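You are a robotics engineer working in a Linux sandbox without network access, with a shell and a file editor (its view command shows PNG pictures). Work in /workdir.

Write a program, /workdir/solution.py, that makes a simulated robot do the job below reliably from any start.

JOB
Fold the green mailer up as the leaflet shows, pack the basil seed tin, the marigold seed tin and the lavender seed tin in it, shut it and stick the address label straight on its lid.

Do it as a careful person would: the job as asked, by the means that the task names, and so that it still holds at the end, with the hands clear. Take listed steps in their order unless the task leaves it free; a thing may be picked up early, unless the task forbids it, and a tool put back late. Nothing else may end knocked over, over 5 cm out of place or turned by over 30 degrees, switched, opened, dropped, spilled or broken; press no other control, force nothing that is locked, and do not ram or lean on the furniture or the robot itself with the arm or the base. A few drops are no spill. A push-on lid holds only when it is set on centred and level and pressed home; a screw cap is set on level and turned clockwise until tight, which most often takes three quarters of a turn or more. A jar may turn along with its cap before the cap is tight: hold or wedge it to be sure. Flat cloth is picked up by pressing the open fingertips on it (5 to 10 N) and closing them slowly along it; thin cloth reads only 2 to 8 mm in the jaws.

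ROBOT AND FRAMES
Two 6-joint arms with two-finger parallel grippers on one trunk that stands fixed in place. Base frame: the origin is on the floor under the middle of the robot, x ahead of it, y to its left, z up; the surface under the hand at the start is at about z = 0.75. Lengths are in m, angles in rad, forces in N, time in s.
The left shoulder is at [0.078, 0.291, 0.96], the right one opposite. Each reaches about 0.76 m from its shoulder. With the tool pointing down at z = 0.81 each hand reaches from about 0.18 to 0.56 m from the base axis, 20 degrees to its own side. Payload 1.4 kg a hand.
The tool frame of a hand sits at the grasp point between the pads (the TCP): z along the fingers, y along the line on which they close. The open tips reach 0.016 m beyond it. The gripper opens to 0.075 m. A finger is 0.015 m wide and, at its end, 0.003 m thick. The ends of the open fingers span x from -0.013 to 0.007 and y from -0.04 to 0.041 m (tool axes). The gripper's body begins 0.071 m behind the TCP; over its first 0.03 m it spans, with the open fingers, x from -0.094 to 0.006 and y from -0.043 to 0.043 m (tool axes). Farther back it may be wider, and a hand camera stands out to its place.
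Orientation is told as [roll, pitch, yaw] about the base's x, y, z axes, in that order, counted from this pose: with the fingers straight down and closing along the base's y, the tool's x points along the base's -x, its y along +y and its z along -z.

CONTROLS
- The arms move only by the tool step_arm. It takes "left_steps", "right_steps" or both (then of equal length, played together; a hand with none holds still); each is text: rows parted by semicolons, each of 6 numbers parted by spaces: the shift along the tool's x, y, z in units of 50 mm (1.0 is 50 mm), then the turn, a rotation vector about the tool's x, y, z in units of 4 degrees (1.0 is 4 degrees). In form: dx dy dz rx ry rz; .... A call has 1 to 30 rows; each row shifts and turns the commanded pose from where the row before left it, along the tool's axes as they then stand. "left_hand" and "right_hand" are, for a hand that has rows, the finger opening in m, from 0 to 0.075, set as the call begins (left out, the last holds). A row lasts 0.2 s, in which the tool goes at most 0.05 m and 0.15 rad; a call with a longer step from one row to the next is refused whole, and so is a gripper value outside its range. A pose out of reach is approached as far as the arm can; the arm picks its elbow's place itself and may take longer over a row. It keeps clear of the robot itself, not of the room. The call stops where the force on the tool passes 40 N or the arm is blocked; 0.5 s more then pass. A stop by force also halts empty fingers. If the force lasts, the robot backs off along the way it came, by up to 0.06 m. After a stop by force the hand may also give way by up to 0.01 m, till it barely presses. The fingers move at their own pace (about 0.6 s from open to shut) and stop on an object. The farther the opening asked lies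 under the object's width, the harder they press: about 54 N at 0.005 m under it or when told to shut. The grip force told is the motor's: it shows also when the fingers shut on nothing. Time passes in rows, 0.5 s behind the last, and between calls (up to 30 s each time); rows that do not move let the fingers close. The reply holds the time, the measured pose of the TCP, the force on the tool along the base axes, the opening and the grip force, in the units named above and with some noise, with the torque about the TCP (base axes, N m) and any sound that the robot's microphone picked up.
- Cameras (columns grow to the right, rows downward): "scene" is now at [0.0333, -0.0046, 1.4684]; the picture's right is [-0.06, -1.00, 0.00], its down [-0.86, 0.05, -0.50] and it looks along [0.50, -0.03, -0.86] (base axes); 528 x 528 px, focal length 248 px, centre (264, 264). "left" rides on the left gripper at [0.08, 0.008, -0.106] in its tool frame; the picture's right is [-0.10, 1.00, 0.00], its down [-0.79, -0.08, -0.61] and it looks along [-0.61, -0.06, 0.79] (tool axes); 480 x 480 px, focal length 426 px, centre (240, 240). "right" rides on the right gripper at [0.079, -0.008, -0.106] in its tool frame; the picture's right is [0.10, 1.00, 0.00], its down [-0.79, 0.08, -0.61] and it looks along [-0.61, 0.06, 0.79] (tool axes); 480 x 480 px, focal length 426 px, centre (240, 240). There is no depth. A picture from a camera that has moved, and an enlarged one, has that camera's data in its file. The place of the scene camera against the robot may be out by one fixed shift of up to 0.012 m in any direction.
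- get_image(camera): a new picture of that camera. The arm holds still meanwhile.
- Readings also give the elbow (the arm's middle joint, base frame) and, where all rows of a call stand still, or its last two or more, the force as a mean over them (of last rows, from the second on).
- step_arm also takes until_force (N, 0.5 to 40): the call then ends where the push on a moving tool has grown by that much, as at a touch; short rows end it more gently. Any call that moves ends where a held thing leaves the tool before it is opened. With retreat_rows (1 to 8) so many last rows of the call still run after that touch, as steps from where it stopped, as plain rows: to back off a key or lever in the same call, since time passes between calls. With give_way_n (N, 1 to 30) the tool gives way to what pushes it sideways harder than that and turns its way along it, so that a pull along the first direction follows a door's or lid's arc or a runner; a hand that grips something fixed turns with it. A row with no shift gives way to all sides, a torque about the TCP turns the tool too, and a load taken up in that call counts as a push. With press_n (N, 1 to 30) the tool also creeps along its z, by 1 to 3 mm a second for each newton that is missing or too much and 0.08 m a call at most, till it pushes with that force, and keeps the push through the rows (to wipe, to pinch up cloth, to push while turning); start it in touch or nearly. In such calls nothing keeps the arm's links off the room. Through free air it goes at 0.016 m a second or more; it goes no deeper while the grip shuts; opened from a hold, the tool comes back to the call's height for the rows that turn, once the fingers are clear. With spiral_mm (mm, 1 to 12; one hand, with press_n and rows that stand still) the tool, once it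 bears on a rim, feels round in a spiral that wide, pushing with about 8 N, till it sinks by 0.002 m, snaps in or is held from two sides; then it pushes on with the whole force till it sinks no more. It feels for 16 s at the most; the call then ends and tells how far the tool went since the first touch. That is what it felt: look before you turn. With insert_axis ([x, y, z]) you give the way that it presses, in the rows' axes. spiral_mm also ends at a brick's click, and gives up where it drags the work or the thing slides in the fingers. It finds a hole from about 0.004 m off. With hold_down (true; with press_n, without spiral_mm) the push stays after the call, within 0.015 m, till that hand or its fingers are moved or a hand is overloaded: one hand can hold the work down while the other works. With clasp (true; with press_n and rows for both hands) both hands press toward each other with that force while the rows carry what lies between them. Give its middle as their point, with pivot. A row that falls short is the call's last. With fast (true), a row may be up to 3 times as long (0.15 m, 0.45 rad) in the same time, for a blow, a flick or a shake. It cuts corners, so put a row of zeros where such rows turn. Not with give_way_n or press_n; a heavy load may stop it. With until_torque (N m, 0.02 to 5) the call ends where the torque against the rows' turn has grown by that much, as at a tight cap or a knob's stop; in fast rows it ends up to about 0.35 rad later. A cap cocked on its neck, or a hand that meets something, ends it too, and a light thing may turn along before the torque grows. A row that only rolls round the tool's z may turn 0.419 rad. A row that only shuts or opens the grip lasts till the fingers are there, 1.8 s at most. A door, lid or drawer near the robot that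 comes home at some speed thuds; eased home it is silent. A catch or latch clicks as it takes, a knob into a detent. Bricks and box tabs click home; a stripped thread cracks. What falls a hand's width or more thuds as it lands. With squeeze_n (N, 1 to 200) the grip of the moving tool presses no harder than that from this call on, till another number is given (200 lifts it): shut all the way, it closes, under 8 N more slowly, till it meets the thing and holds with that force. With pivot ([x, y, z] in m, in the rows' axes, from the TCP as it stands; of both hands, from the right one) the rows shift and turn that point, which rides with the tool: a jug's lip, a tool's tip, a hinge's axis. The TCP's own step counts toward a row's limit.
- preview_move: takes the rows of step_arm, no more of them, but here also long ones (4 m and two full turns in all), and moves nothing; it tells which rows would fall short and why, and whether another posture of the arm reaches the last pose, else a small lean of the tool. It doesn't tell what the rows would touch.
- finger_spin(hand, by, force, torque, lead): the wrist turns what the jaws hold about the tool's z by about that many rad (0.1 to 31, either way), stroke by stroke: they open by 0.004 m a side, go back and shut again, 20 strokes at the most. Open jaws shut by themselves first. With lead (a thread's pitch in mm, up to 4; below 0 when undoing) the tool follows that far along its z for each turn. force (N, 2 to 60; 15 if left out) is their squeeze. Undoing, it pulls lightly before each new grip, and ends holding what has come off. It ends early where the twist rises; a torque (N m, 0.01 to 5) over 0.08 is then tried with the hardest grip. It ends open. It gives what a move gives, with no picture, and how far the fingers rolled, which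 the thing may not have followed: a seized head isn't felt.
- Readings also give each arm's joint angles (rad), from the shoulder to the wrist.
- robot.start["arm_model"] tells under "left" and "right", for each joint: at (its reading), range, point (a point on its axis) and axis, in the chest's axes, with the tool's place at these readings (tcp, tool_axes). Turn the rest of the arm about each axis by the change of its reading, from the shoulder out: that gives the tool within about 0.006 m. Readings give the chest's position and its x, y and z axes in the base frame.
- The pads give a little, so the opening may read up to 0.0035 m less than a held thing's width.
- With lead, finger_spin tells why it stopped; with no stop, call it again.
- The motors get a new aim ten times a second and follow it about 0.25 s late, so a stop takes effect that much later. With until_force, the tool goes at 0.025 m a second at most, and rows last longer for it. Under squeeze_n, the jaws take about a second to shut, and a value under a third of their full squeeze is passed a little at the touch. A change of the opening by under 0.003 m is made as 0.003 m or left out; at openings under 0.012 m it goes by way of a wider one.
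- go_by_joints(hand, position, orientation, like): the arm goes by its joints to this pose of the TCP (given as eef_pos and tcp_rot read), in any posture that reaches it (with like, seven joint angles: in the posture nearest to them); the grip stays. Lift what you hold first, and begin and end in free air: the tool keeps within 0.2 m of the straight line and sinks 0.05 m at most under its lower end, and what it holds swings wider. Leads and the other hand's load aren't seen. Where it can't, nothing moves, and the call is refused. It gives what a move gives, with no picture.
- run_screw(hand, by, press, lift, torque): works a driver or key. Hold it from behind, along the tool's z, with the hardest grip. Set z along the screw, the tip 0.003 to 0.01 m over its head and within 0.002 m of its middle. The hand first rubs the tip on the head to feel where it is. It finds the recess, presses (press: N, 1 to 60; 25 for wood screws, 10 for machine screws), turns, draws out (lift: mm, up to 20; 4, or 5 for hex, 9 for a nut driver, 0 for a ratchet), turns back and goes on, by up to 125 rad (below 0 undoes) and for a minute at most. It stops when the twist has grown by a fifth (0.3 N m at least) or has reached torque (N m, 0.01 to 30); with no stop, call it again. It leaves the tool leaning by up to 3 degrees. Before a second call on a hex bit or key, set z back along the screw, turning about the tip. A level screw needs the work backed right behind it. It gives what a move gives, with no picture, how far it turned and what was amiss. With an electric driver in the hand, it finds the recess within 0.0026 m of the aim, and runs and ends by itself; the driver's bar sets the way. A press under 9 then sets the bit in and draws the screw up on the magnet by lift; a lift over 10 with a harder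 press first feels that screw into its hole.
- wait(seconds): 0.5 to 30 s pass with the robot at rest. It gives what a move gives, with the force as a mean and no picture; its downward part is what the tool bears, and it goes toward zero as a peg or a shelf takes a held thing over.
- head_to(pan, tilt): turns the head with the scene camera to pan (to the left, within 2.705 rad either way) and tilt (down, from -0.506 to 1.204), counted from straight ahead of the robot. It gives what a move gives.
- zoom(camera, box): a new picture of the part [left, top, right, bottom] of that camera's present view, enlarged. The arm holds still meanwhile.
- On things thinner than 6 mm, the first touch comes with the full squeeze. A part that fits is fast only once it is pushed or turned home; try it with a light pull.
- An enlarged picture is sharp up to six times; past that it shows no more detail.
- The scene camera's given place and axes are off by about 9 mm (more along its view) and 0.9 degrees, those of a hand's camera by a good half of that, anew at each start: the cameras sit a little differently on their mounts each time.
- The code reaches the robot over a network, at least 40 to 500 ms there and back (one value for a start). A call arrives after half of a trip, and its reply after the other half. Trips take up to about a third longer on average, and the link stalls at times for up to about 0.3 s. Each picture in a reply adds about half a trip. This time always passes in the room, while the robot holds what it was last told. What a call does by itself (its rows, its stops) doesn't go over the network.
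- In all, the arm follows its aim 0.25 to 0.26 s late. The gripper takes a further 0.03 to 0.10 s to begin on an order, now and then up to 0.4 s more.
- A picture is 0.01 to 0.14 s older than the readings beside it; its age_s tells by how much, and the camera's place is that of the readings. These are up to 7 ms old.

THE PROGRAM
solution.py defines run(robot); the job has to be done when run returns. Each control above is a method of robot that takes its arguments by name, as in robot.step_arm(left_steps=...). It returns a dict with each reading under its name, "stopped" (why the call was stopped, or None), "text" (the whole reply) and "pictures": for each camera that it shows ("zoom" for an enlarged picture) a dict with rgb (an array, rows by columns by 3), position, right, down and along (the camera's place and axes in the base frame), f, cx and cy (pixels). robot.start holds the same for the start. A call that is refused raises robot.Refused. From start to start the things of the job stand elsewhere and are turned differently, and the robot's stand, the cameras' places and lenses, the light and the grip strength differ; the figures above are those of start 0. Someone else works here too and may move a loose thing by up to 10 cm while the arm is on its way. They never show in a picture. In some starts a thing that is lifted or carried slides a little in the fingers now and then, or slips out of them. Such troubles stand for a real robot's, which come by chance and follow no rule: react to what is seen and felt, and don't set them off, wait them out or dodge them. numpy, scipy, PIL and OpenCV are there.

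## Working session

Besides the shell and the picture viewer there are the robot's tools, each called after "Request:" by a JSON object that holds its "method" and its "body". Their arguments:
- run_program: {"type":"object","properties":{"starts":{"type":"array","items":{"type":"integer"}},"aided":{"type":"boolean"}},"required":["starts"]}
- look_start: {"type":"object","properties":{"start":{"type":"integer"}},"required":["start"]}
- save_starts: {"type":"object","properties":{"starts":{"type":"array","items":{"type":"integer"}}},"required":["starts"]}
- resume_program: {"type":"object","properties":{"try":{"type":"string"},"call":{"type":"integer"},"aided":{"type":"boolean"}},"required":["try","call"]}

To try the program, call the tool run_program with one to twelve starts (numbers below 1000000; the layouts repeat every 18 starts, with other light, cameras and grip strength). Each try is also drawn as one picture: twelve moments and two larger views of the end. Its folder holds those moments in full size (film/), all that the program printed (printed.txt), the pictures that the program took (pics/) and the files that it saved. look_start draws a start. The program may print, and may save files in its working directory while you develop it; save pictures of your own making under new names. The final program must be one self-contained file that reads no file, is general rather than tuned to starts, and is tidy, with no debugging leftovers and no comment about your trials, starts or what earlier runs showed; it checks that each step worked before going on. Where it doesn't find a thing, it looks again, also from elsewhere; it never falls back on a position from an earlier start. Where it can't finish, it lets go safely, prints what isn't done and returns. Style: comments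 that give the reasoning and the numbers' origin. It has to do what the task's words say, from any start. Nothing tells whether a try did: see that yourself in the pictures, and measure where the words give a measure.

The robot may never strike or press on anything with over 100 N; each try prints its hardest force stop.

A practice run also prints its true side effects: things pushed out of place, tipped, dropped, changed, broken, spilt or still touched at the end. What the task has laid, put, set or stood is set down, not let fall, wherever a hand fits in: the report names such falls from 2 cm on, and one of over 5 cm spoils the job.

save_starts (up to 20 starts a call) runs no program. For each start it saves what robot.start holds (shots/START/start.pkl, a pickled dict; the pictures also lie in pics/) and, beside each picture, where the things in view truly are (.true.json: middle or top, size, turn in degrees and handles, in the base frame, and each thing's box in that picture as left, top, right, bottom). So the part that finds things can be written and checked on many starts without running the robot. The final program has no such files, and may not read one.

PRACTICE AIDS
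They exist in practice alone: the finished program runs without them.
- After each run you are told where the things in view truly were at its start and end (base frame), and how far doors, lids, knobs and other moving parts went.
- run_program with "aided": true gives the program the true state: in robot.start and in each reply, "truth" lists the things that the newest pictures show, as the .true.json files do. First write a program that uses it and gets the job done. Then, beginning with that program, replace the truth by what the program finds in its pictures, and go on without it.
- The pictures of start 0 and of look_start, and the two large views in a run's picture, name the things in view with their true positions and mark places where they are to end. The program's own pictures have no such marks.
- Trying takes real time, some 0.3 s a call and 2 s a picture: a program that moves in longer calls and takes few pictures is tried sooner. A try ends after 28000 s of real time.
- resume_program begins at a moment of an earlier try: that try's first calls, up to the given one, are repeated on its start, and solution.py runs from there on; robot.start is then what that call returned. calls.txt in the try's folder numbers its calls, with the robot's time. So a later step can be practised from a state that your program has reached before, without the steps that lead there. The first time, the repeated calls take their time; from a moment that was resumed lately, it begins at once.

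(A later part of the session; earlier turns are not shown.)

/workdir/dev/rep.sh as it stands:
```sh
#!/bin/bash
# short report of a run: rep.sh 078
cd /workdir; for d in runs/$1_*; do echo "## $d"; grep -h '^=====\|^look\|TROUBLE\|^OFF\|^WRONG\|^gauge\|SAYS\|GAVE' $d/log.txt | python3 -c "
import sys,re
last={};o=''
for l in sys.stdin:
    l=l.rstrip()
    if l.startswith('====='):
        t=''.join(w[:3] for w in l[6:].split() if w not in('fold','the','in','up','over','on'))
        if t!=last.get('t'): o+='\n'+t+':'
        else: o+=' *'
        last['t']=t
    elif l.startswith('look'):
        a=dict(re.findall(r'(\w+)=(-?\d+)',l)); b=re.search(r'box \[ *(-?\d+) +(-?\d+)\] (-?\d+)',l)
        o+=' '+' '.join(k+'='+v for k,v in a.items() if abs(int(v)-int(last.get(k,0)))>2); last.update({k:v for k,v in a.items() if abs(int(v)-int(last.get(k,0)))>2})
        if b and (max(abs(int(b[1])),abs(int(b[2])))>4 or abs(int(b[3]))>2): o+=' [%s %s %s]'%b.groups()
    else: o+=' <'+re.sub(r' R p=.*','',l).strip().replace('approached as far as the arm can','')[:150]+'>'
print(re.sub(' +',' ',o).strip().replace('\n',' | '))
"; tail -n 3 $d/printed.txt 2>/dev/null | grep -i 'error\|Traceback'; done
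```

Request:
{"method": "run_program", "body": {"starts": [197,204,207,212], "aided": true}}

```text
start 197: the program ran to its end; ended at 2424 s after 1284 calls; force stops 0; side effects: none; picture: runs/089_start197/film.png
truly, at the start (base frame, m): green mailer middle [0.482, -0.14, 0.751], turned -115.0 degrees; basil seed tin middle [0.507, 0.204, 0.782], turned -86.0 degrees; green mailer inside top [0.486, -0.142, 0.752], turned -115.0 degrees; marigold seed tin middle [0.512, 0.128, 0.782], turned -86.0 degrees; lavender seed tin middle [0.583, 0.21, 0.782], turned -86.0 degrees; address label middle [0.574, -0.47, 0.825], turned -90.0 degrees; green mailer right front ear middle [0.367, -0.204, 0.751], turned to -0.0 degrees (shut 90.0, open 0.0); green mailer front wall middle [0.412, -0.107, 0.751], turned to 0.0 degrees (shut 90.0, open 0.0); green mailer right outer wall middle [0.435, -0.241, 0.751], turned to -0.0 degrees (shut 90.0, open 0.0); green mailer right wall top middle [0.423, -0.265, 0.751], turned to 0.0 degrees (shut 90.0, open 0.0); green mailer right inner wall middle [0.412, -0.29, 0.751], turned to 0.0 degrees (shut 90.0, open 0.0); green mailer left front ear middle [0.459, -0.011, 0.751], turned to -0.0 degrees (shut 90.0, open 0.0); green mailer right back ear middle [0.506, -0.27, 0.751], turned to 0.0 degrees (shut 90.0, open 0.0); green mailer back wall middle [0.553, -0.174, 0.751], turned to -0.0 degrees (shut 90.0, open 0.0); green mailer left outer wall middle [0.53, -0.04, 0.751], turned to -0.0 degrees (shut 90.0, open 0.0); green mailer left wall top middle [0.542, -0.015, 0.751], turned to 0.0 degrees (shut 90.0, open 0.0)
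truly, at the end (base frame, m): green mailer middle [0.442, -0.011, 0.751], turned -64.0 degrees; address label middle [0.454, -0.03, 0.8], turned -64.0 degrees; label feeder middle [0.61, -0.47, 0.787], turned -90.0 degrees
truly, parts that move: green mailer right front ear turns from 90 (shut) to 0 (open) degrees: -0 at the start, -20.8 to 148.3 on the way, 89.5 at the end; green mailer front wall turns from 90 (shut) to 0 (open) degrees: 0 at the start, 0 to 146.4 on the way, 89.2 at the end; green mailer right outer wall turns from 90 (shut) to 0 (open) degrees: -0 at the start, -0.1 to 90.6 on the way, 89.5 at the end; green mailer right wall top turns from 90 (shut) to 0 (open) degrees: 0 at the start, -1.2 to 96 on the way, 95.6 at the end; green mailer right inner wall turns from 90 (shut) to 0 (open) degrees: 0 at the start, -0.1 to 147.8 on the way, 84.4 at the end; green mailer left front ear turns from 90 (shut) to 0 (open) degrees: -0 at the start, -20.8 to 150.3 on the way, 89.5 at the end; green mailer right back ear turns from 90 (shut) to 0 (open) degrees: 0 at the start, -18.1 to 153 on the way, 89.5 at the end; green mailer back wall turns from 90 (shut) to 0 (open) degrees: -0 at the start, -0 to 145.7 on the way, 91.3 at the end
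While trying to pack the basil tin: the tin is not in the jaws

start 204: the program ran to its end; ended at 2629 s after 1288 calls; force stops 0; side effects: none; picture: runs/089_start204/film.png
truly, at the start (base frame, m): green mailer middle [0.444, -0.03, 0.751], turned -80.0 degrees; basil seed tin middle [0.47, 0.289, 0.782], turned -90.0 degrees; green mailer inside top [0.448, -0.029, 0.752], turned -80.0 degrees; marigold seed tin middle [0.47, 0.213, 0.782], turned -90.0 degrees; lavender seed tin middle [0.546, 0.289, 0.782], turned -90.0 degrees; address label middle [0.524, -0.42, 0.825], turned -90.0 degrees; green mailer right front ear middle [0.386, -0.148, 0.751], turned to -0.0 degrees (shut 90.0, open 0.0); green mailer front wall middle [0.367, -0.044, 0.751], turned to 0.0 degrees (shut 90.0, open 0.0); green mailer right outer wall middle [0.463, -0.139, 0.751], turned to -0.0 degrees (shut 90.0, open 0.0); green mailer right wall top middle [0.468, -0.166, 0.751], turned to 0.0 degrees (shut 90.0, open 0.0); green mailer right inner wall middle [0.472, -0.192, 0.751], turned to 0.0 degrees (shut 90.0, open 0.0); green mailer left front ear middle [0.349, 0.062, 0.751], turned to -0.0 degrees (shut 90.0, open 0.0); green mailer left outer wall middle [0.424, 0.079, 0.751], turned to -0.0 degrees (shut 90.0, open 0.0); green mailer right back ear middle [0.538, -0.121, 0.751], turned to 0.0 degrees (shut 90.0, open 0.0); green mailer back wall middle [0.521, -0.016, 0.751], turned to -0.0 degrees (shut 90.0, open 0.0); green mailer left wall top middle [0.419, 0.106, 0.751], turned to 0.0 degrees (shut 90.0, open 0.0)
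truly, at the end (base frame, m): green mailer middle [0.438, 0.014, 0.751], turned -65.0 degrees; address label middle [0.451, -0.007, 0.8], turned -66.0 degrees; label feeder middle [0.56, -0.42, 0.787], turned -90.0 degrees; seed tin tray middle [0.508, 0.251, 0.765], turned -90.0 degrees
truly, parts that move: green mailer right front ear turns from 90 (shut) to 0 (open) degrees: -0 at the start, -21.2 to 148.9 on the way, 89.5 at the end; green mailer front wall turns from 90 (shut) to 0 (open) degrees: 0 at the start, 0 to 146.6 on the way, 89.3 at the end; green mailer right outer wall turns from 90 (shut) to 0 (open) degrees: -0 at the start, -0.1 to 90.6 on the way, 89.5 at the end; green mailer right wall top turns from 90 (shut) to 0 (open) degrees: 0 at the start, -1.4 to 96.1 on the way, 95.5 at the end; green mailer right inner wall turns from 90 (shut) to 0 (open) degrees: 0 at the start, -0.1 to 149.9 on the way, 84.3 at the end; green mailer left front ear turns from 90 (shut) to 0 (open) degrees: -0 at the start, -21.2 to 149.5 on the way, 89.5 at the end; green mailer left outer wall turns from 90 (shut) to 0 (open) degrees: -0 at the start, -0.1 to 90.6 on the way, 89.5 at the end; green mailer right back ear turns from 90 (shut) to 0 (open) degrees: 0 at the start, -10.4 to 154.6 on the way, 89.5 at the end

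start 207: the program ran to its end; ended at 2743 s after 1327 calls; force stops 0; side effects: sp tray was pushed out of place; picture: runs/089_start207/film.png
truly, at the start (base frame, m): green mailer middle [0.296, -0.103, 0.751], turned -72.0 degrees; basil seed tin middle [0.317, 0.255, 0.782], turned -85.0 degrees; green mailer inside top [0.3, -0.102, 0.752], turned -72.0 degrees; marigold seed tin middle [0.323, 0.179, 0.782], turned -85.0 degrees; lavender seed tin middle [0.393, 0.261, 0.782], turned -85.0 degrees; address label middle [0.373, -0.427, 0.825], turned -90.0 degrees; tomato seed tin middle [0.399, 0.186, 0.782], turned -85.0 degrees; seed tin tray middle [0.358, 0.22, 0.765], turned -85.0 degrees; green mailer left inner wall middle [0.243, 0.053, 0.751], turned to 0.0 degrees (shut 90.0, open 0.0); green mailer left back ear middle [0.335, 0.022, 0.751], turned to 0.0 degrees (shut 90.0, open 0.0); green mailer right outer wall middle [0.331, -0.209, 0.751], turned to -0.0 degrees (shut 90.0, open 0.0); green mailer left wall top middle [0.252, 0.028, 0.751], turned to 0.0 degrees (shut 90.0, open 0.0); green mailer front wall middle [0.222, -0.128, 0.751], turned to 0.0 degrees (shut 90.0, open 0.0); green mailer right front ear middle [0.256, -0.229, 0.751], turned to -0.0 degrees (shut 90.0, open 0.0); green mailer right wall top middle [0.339, -0.234, 0.751], turned to 0.0 degrees (shut 90.0, open 0.0); green mailer left lid wing middle [0.415, 0.038, 0.751], turned to 0.0 degrees (shut 90.0, open 0.0)
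truly, at the end (base frame, m): green mailer middle [0.386, -0.019, 0.751], turned -59.0 degrees; address label middle [0.396, -0.038, 0.8], turned -58.0 degrees; label feeder middle [0.408, -0.427, 0.787], turned -90.0 degrees; seed tin tray middle [0.313, 0.246, 0.765], turned -99.0 degrees; tomato seed tin middle [0.345, 0.203, 0.782], turned -99.0 degrees; label roll middle [0.525, 0.4, 0.772], turned 180.0 degrees; calculator zero key middle [0.466, -0.644, 0.766], slid to -0.0 (shut 0.0, open 0.002); calculator point key middle [0.466, -0.668, 0.766], slid to -0.0 (shut 0.0, open 0.002); calculator one key middle [0.487, -0.644, 0.766], slid to -0.0 (shut 0.0, open 0.002); laminating pouch middle [0.525, 0.57, 0.751], turned -92.0 degrees; calculator two key middle [0.487, -0.668, 0.766], slid to -0.0 (shut 0.0, open 0.002); calculator equals key middle [0.466, -0.692, 0.766], slid to -0.0 (shut 0.0, open 0.002); calculator four key middle [0.508, -0.644, 0.766], slid to -0.0 (shut 0.0, open 0.002); calculator three key middle [0.487, -0.692, 0.766], slid to -0.0 (shut 0.0, open 0.002); calculator five key middle [0.508, -0.668, 0.766], slid to -0.0 (shut 0.0, open 0.002); calculator six key middle [0.508, -0.692, 0.766], slid to -0.0 (shut 0.0, open 0.002)
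truly, parts that move: green mailer left inner wall turns from 90 (shut) to 0 (open) degrees: 0 at the start, 0 to 145.9 on the way, 84.9 at the end; green mailer left back ear turns from 90 (shut) to 0 (open) degrees: 0 at the start, -20 to 156.3 on the way, 89.5 at the end; green mailer right outer wall turns from 90 (shut) to 0 (open) degrees: -0 at the start, -0.1 to 91.4 on the way, 89.5 at the end; green mailer left wall top turns from 90 (shut) to 0 (open) degrees: 0 at the start, -0.7 to 95.6 on the way, 94.7 at the end; green mailer front wall turns from 90 (shut) to 0 (open) degrees: 0 at the start, 0 to 148.7 on the way, 89.2 at the end; green mailer right front ear turns from 90 (shut) to 0 (open) degrees: -0 at the start, -26.5 to 152.9 on the way, 89.5 at the end; green mailer right wall top turns from 90 (shut) to 0 (open) degrees: 0 at the start, -1.3 to 95.3 on the way, 94.6 at the end; green mailer left lid wing turns from 90 (shut) to 0 (open) degrees: 0 at the start, 0 to 160.1 on the way, 91.1 at the end
While trying to roll over the right side wall: INJECT
While trying to roll over the left side wall: INJECT
While trying to roll over the left side wall: the jaws did not get hold of the inner wall

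start 212: the program ran to its end; ended at 2767 s after 1309 calls; force stops 1, the hardest at 40 N; side effects: none; picture: runs/089_start212/film.png
truly, at the start (base frame, m): green mailer middle [0.353, -0.132, 0.751], turned -80.0 degrees; basil seed tin middle [0.35, 0.236, 0.782], turned -88.0 degrees; green mailer inside top [0.357, -0.131, 0.752], turned -80.0 degrees; marigold seed tin middle [0.352, 0.16, 0.782], turned -88.0 degrees; lavender seed tin middle [0.425, 0.238, 0.782], turned -88.0 degrees; address label middle [0.424, -0.47, 0.825], turned -90.0 degrees; green mailer right outer wall middle [0.373, -0.241, 0.751], turned to -0.0 degrees (shut 90.0, open 0.0); green mailer right front ear middle [0.296, -0.251, 0.751], turned to -0.0 degrees (shut 90.0, open 0.0); green mailer right wall top middle [0.378, -0.268, 0.751], turned to 0.0 degrees (shut 90.0, open 0.0); green mailer front wall middle [0.276, -0.146, 0.751], turned to 0.0 degrees (shut 90.0, open 0.0); green mailer right inner wall middle [0.383, -0.294, 0.751], turned to 0.0 degrees (shut 90.0, open 0.0); green mailer right back ear middle [0.448, -0.223, 0.751], turned to 0.0 degrees (shut 90.0, open 0.0); green mailer back wall middle [0.43, -0.118, 0.751], turned to -0.0 degrees (shut 90.0, open 0.0); green mailer left outer wall middle [0.333, -0.023, 0.751], turned to -0.0 degrees (shut 90.0, open 0.0); green mailer left front ear middle [0.258, -0.041, 0.751], turned to -0.0 degrees (shut 90.0, open 0.0); green mailer right lid wing middle [0.525, -0.198, 0.751], turned to 0.0 degrees (shut 90.0, open 0.0)
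truly, at the end (base frame, m): green mailer middle [0.438, -0.004, 0.751], turned -65.0 degrees; address label middle [0.446, -0.027, 0.8], turned -66.0 degrees; label feeder middle [0.46, -0.47, 0.787], turned -90.0 degrees; seed tin tray middle [0.389, 0.199, 0.765], turned -88.0 degrees; tomato seed tin middle [0.428, 0.163, 0.782], turned -88.0 degrees; label roll middle [0.575, 0.35, 0.772], turned 180.0 degrees; laminating pouch middle [0.575, 0.52, 0.751], turned -92.0 degrees; calculator zero key middle [0.516, -0.694, 0.766], slid to -0.0 (shut 0.0, open 0.002); calculator point key middle [0.516, -0.718, 0.766], slid to -0.0 (shut 0.0, open 0.002)
truly, parts that move: green mailer right outer wall turns from 90 (shut) to 0 (open) degrees: -0 at the start, -0.1 to 90.7 on the way, 89.5 at the end; green mailer right front ear turns from 90 (shut) to 0 (open) degrees: -0 at the start, -27.7 to 148.4 on the way, 89.5 at the end; green mailer right wall top turns from 90 (shut) to 0 (open) degrees: 0 at the start, -1.3 to 95.4 on the way, 94.9 at the end; green mailer front wall turns from 90 (shut) to 0 (open) degrees: 0 at the start, 0 to 150 on the way, 89.2 at the end; green mailer right inner wall turns from 90 (shut) to 0 (open) degrees: 0 at the start, 0 to 147 on the way, 85 at the end; green mailer right back ear turns from 90 (shut) to 0 (open) degrees: 0 at the start, -7.2 to 154.5 on the way, 89.5 at the end; green mailer back wall turns from 90 (shut) to 0 (open) degrees: -0 at the start, -0 to 146 on the way, 91.3 at the end; green mailer left outer wall turns from 90 (shut) to 0 (open) degrees: -0 at the start, -0.2 to 90.6 on the way, 89.5 at the end
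While trying to fold up the front wall: a move was stopped: stopped in row 1 (right hand): the force on the tool passed its limit at 40 N (the readings are from after the stop); the commanded pose is now the measured one
While trying to roll over the right side wall: INJECT
While trying to roll over the left side wall: INJECT
While trying to roll over the left side wall: the jaws did not get hold of the inner wall
```

```bash
cd /workdir; dev/rep.sh 089 2>&1 | cut -c1-220 | head -120
```

```text
## runs/089_start197
<gauge [ 2.3 -4.8 -0.5] edge 373.32359001404467 tray [ -9. -2. -15.] label [3. 2. 0.] 321s>  | frowal: front=87 Rfe=-8 Lfe=-8 | bacwal: <OFF [-2. -0. 0.] Lfe -8(+15)> * back=80 lid=-36 tuck=4 Rbe=-6 <OFF [ 3. -0. 0.] Lfe
## runs/089_start204
<gauge [-2.6 -2.5 -0.3] edge 317.4412960524061 tray [ -2. -2. -15.] label [0. 2. 0.] 337s>  | frowal: front=87 Rfe=-8 Lfe=-8 | bacwal: * back=78 lid=-35 tuck=6 | rigfroear: * front=80 Rfe=89 | rigbacear: * back=69 Rbe=92
## runs/089_start207
<gauge [-3.1 2.8 0.8] edge 194.9022904346955 tray [ 2. -1. -15.] label [-3. 0. 0.] 328s>  | frowal: * <OFF [ 1. -0. -1.] Lo -0(+55)> * * front=89 Rfe=-12 Lfe=-13 <OFF [ 1. 1. -1.] Lfe -13(+12)> | bacwal: * back=80 lid=-3
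## runs/089_start212
<gauge [-0.9 1.2 0.7] edge 216.08715304999208 tray [ -0. -2. -15.] label [-3. 2. 0.] 341s>  | frowal: * * <SAYS 219 stopped in row 1 (right hand): the force on the tool passed its limit at 40 N (the readings are from aft
```

View /workdir/runs/089_start207/film.png

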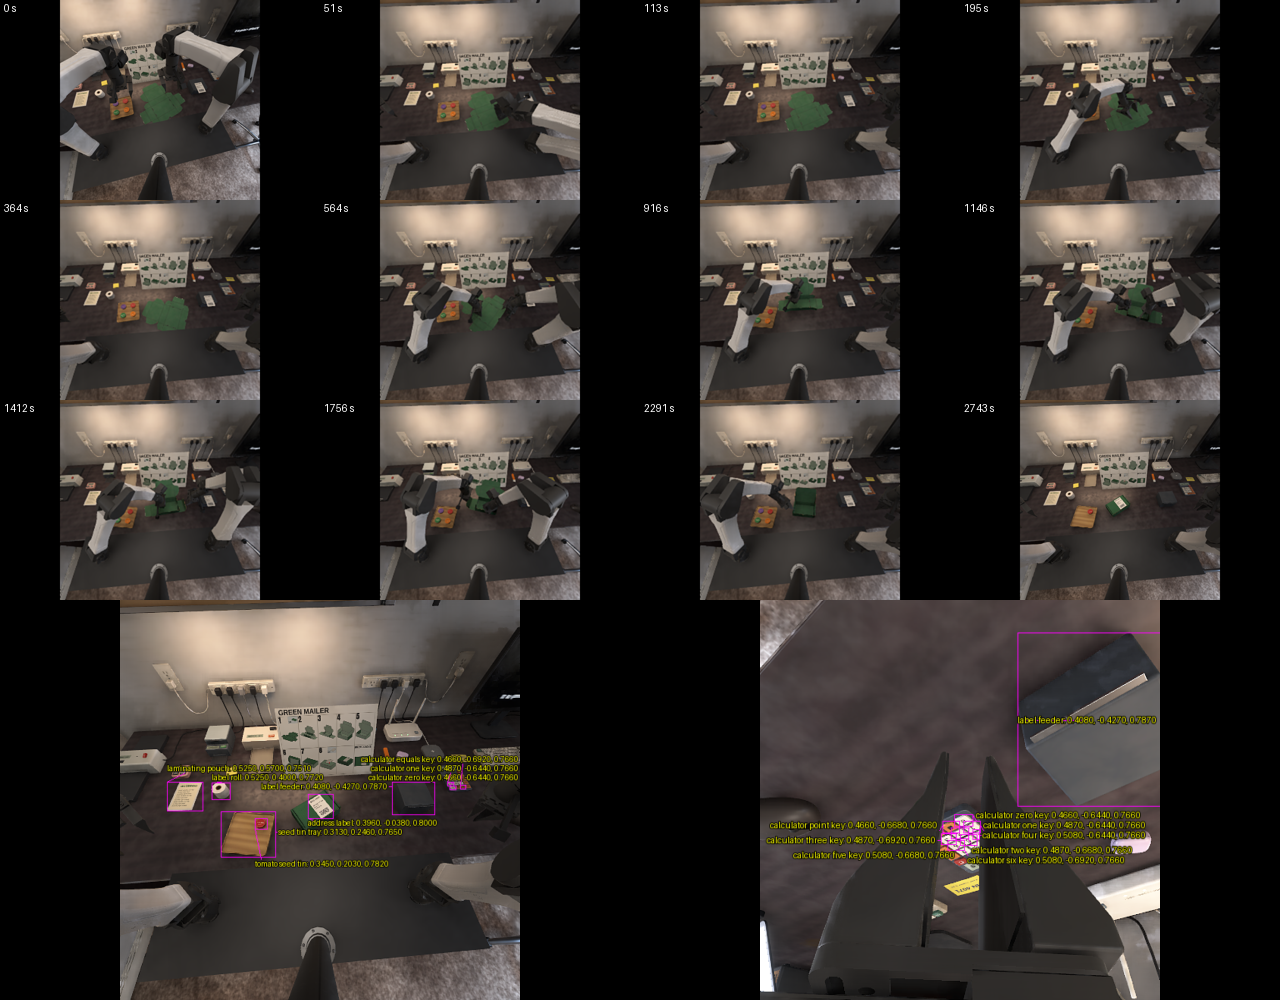

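```bash
cd /workdir; cat dev/rep.sh; dev/rep.sh 089 2>&1 | fold -w 3000; cat dev/lib.py
```

```text
#!/bin/bash
# short report of a run: rep.sh 078
cd /workdir; for d in runs/$1_*; do echo "## $d"; grep -h '^=====\|^look\|TROUBLE\|^OFF\|^WRONG\|^gauge\|SAYS\|GAVE' $d/log.txt | python3 -c "
import sys,re
last={};o=''
for l in sys.stdin:
    l=l.rstrip()
    if l.startswith('====='):
        t=''.join(w[:3] for w in l[6:].split() if w not in('fold','the','in','up','over','on'))
        if t!=last.get('t'): o+='\n'+t+':'
        else: o+=' *'
        last['t']=t
    elif l.startswith('look'):
        a=dict(re.findall(r'(\w+)=(-?\d+)',l)); b=re.search(r'box \[ *(-?\d+) +(-?\d+)\] (-?\d+)',l)
        o+=' '+' '.join(k+'='+v for k,v in a.items() if abs(int(v)-int(last.get(k,0)))>2); last.update({k:v for k,v in a.items() if abs(int(v)-int(last.get(k,0)))>2})
        if b and (max(abs(int(b[1])),abs(int(b[2])))>4 or abs(int(b[3]))>2): o+=' [%s %s %s]'%b.groups()
    else: o+=' <'+re.sub(r' R p=.*','',l).strip().replace('approached as far as the arm can','')[:150]+'>'
print(re.sub(' +',' ',o).strip().replace('\n',' | '))
"; tail -n 3 $d/printed.txt 2>/dev/null | grep -i 'error\|Traceback'; done
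## runs/089_start197
<gauge [ 2.3 -4.8 -0.5] edge 373.32359001404467 tray [ -9. -2. -15.] label [3. 2. 0.] 321s>  | frowal: front=87 Rfe=-8 Lfe=-8 | bacwal: <OFF [-2. -0. 0.] Lfe -8(+15)> * back=80 lid=-36 tuck=4 Rbe=-6 <OFF [ 3. -0. 0.] Lfe -8(+15)> | rigfroear: Lbe=-6 * front=80 Rfe=88 | rigbacear: * back=70 Rbe=89 | leffroear: * Lfe=89 | lefbacear: * Lbe=89 | creriginnwal: * <SAYS 506 stopped in row 3 (right hand): the held thing left the tool; the commanded pose is now the measured one> lid=-39 Ri=88 | rolrigsidwal: <SAYS 612 stopped in row 3 (right hand): the held thing left the tool; the commanded pose is now the measured one> front=88 back=80 lid=-45 Rbe=86 Ro=52 Rt=32 Ri=81 <OFF [-0. -1. 0.] Rbe 86(-49)> * <SAYS 713 heard: click, click> <SAYS 713 stopped in row 5 (right hand): the arm was blocked (hand on something outside); the commanded pose is now the measured one> back=87 Rbe=89 Ro=89 Rt=87 Ri=92 | crelefinnwal: * Li=86 | rollefsidwal: <SAYS 827 stopped in row 3 (left hand): the held thing left the tool; the commanded pose is now the measured one> <SAYS 858 heard: click, click> Rt=93 Ri=88 Lo=89 Lt=87 Li=92 <OFF [0. 0. 1.] tuck 4(+12)> | lefwin: back=91 lid=-17 tuck=8 Lt=90 Lw=94 | rigwin: * Ri=85 Rw=91 | tuc: * lid=-35 tuck=71 Lt=96 Li=84 | pacbastin: * <TROUBLE the tin is not in the jaws> *  | pacmartin:  | paclavtin:  | shulid: * lid=91 tuck=88 Rt=96 | stilab:  | prelabflalid:
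## runs/089_start204
<gauge [-2.6 -2.5 -0.3] edge 317.4412960524061 tray [ -2. -2. -15.] label [0. 2. 0.] 337s>  | frowal: front=87 Rfe=-8 Lfe=-8 | bacwal: * back=78 lid=-35 tuck=6 | rigfroear: * front=80 Rfe=89 | rigbacear: * back=69 Rbe=92 | leffroear: * Lfe=88 | lefbacear: * Lbe=89 | creriginnwal: * Ri=89 | rolrigsidwal: <SAYS 645 stopped in row 3 (right hand): the held thing left the tool; the commanded pose is now the measured one> <SAYS 647 stopped in row 3 (right hand): the held thing left the tool; the commanded pose is now the measured one> front=88 back=78 lid=-43 Rbe=85 Ro=52 Rt=34 Ri=80 <OFF [-0. -0. -0.] Rbe 85(-47)> * <SAYS 716 stopped in row 3 (right hand): the held thing left the tool; the commanded pose is now the measured one> <SAYS 749 heard: click, click> back=87 Rbe=89 Ro=89 Rt=87 Ri=92 | crelefinnwal: * Li=89 | rollefsidwal: <SAYS 866 stopped in row 3 (left hand): the held thing left the tool; the commanded pose is now the measured one> <SAYS 898 heard: click, click> Lo=89 Lt=87 Li=92 <OFF [ 0. 1. -0.] Rw 0(+18)> | lefwin: <OFF [-1. 1. 0.] Rw 0(+19) Lw 0(+18)> * back=91 lid=-18 tuck=9 Lt=90 Li=89 Lw=94 | rigwin: * Rt=96 Ri=84 Rw=95 | tuc: * lid=-38 tuck=73 Lt=93 <OFF [ 1. 2. -0.] Rw 95(-4)> | pacbastin: <OFF [ 1. 2. -0.] Rw 95(-5)> | pacmartin: <OFF [ 1. 2. -0.] Rw 95(-5)> | paclavtin: <OFF [1. 1. 0.] Rw 95(-5)> | shulid: * lid=91 tuck=88 | stilab:  | prelabflalid:
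## runs/089_start207
<gauge [-3.1 2.8 0.8] edge 194.9022904346955 tray [ 2. -1. -15.] label [-3. 0. 0.] 328s>  | frowal: * <OFF [ 1. -0. -1.] Lo -0(+55)> * * front=89 Rfe=-12 Lfe=-13 <OFF [ 1. 1. -1.] Lfe -13(+12)> | bacwal: * back=80 lid=-37 tuck=6 Lbe=-8 | rigfroear: front=86 * * front=81 Rfe=91 Rbe=-8 | rigbacear: * back=69 Rbe=87 | leffroear: * Lfe=86 | lefbacear: * Lbe=93 | creriginnwal: * <SAYS 611 stopped in row 3 (right hand): the held thing left the tool; the commanded pose is now the measured one> front=85 Ri=90 | rolrigsidwal: <TROUBLE INJECT> back=80 lid=-45 Ro=27 Ri=80 * <SAYS 732 stopped in row 3 (right hand): the held thing left the tool; the commanded pose is now the measured one> <SAYS 765 heard: click, click> back=87 Ro=89 Rt=87 Ri=92 | crelefinnwal: front=88 * Li=87 | rollefsidwal: <TROUBLE INJECT> Lo=24 Li=82 * <TROUBLE the jaws did not get hold of the inner wall> Li=87 * <SAYS 919 stopped in row 3 (left hand): the held thing left the tool; the commanded pose is now the measured one> <SAYS 948 heard: click, click> Rbe=90 Lfe=90 Lbe=90 Lo=89 Lt=87 Li=92 <OFF [ 0. 1. -1.] Rw 0(+13)> | lefwin: <OFF [ 0. 1. -0.] Rw 0(+17) Lw 0(+12)> * back=91 lid=-17 tuck=10 Lt=93 Li=87 Lw=91 | rigwin: * Rt=91 Ri=89 Rw=92 | tuc: lid=-35 tuck=72 | pacbastin:  | pacmartin:  | paclavtin:  | shulid: * lid=92 tuck=88 Rt=95 Ri=85 | stilab:  | prelabflalid:
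## runs/089_start212
<gauge [-0.9 1.2 0.7] edge 216.08715304999208 tray [ -0. -2. -15.] label [-3. 2. 0.] 341s>  | frowal: * * <SAYS 219 stopped in row 1 (right hand): the force on the tool passed its limit at 40 N (the readings are from after the stop); the commanded pose is n> <TROUBLE a move was stopped: stopped in row 1 (right hand): the force on the tool passed its limit at 40 N (the readings are from after the stop); the > front=13 * front=90 Rfe=-13 Lfe=-13 | bacwal: * back=80 lid=-37 tuck=5 Lbe=-7 | rigfroear: Rbe=-7 * front=82 Rfe=88 | rigbacear: * back=68 Rbe=89 | leffroear: * Lfe=90 | lefbacear: * Lbe=90 | creriginnwal: * Ri=87 | rolrigsidwal: <TROUBLE INJECT> back=80 lid=-46 Ro=26 Ri=81 * <SAYS 719 stopped in row 3 (right hand): the held thing left the tool; the commanded pose is now the measured one> <SAYS 753 heard: click, click> front=87 back=87 Ro=89 Rt=87 Ri=92 | crelefinnwal: * Li=88 | rollefsidwal: <TROUBLE INJECT> <SAYS 856 right hand out of reach, : row 4 (row 4: the arm would meet the other arm; short by 0.01 m and 0.0 rad)> Lo=23 Li=85 * <TROUBLE the jaws did not get hold of the inner wall> Li=88 * <SAYS 911 stopped in row 3 (left hand): the held thing left the tool; the commanded pose is now the measured one> <SAYS 943 heard: click, click> Lo=89 Lt=87 Li=92 <OFF [ 1. 1. -1.] Lw 0(+15)> | lefwin: <OFF [-0. 1. -1.] Rw 0(+16) Lw 0(+15)> * back=91 lid=-18 tuck=9 Lt=90 Lw=94 | rigwin: front=90 * Rt=94 Ri=85 Rw=89 | tuc: lid=-36 tuck=72 Li=88 | pacbastin:  | pacmartin: <OFF [-1. 1. -1.] Lw 93(+4)> | paclavtin: <OFF [-0. 1. -0.] tuck 72(+14) Lw 93(+3)> | shulid: * lid=91 tuck=88 | stilab:  | prelabflalid:
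import pickle,time,sys,glob,json
exec(''.join(open('/workdir/src/'+f).read() for f in('a_geo.py','b_motion.py','c_sight.py','c_things.py','d_moves.py','e_eyes.py','e_job.py'))+open('/workdir/dev/aid.py').read())
np.set_printoptions(precision=1,suppress=True,linewidth=200)
def entries(run,kind=None):
    f=open('/workdir/runs/%s/data.pkl'%run,'rb'); o=[]; l=open('/workdir/runs/%s/log.txt'%run).readline().split()
    c=undump(pickle.load(open(l[1],'rb'))[0],None).calibration if l[0]=='from' and run<'082' else None
    while True:
        try: e=pickle.load(f)
        except EOFError: return o
        if kind in(None,e['kind']): e['data']['rgb']=cv2.imdecode(e['data']['rgb'],1); e['run']=run; e['scene']=camera_pose(e['data'])@inverse(c.given)@c.scene if c and e['kind'] in('look','glance') else e['scene']; o.append(e)
def truth_of(e):
    class R: truth=e['truth']
    return true_state(R)
def start_of(run): return pickle.load(open('/workdir/runs/%s/start.pkl'%run,'rb'))
def sheet(ims,path='/workdir/view/a.png',cols=4,size=400):
    S=[cv2.resize(np.uint8(np.clip(i,0,255))[...,::-1].copy(),(size,size),interpolation=cv2.INTER_AREA) for i in ims]; S=S+[S[0]*0]*(-len(S)%cols)
    cv2.imwrite(path,np.vstack([np.hstack(S[i:i+cols]) for i in range(0,len(S),cols)]))
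def overlay(P,cam,angles,tag=''):
    im=np.uint8(np.clip(P.rgb*1.3,0,255)).copy(); E=Edges(P,cam,angles,3)
    for p,o,f in zip(E.pixels,E.outer,E.found): cv2.circle(im,tuple(np.int32(p*8)),10,((255,255,0) if o else (0,255,255)) if f else (255,0,0),-1,shift=3)
    cv2.putText(im,tag,(3,16),0,.6,(255,255,255),2); return im

def pic_of(path):
    d=json.load(open(path[:-3]+'json')); d['rgb']=cv2.imread(path)[...,::-1]; return d
def overview_of(run,scene):
    return Picture(pic_of(sorted(glob.glob('/workdir/runs/%s/pics/*zoom.png'%run))[0]),scene)
def pics_of(run,lo=0,hi=1e9):
    calls=[int(l.split()[0]) for l in open('/workdir/runs/%s/calls.txt'%run) if 'zoom' in l or 'get_image' in l]
    files=sorted(glob.glob('/workdir/runs/%s/pics/*.png'%run),key=lambda p:int(p.split('/')[-1].split('_')[0]))[3:]
    return [(n,p) for n,p in zip(calls,files) if lo<=n<=hi]
def saved(run,s): return undump(pickle.load(open('/workdir/runs/%s/%s.pkl'%(run,s),'rb'))[0],None)
```

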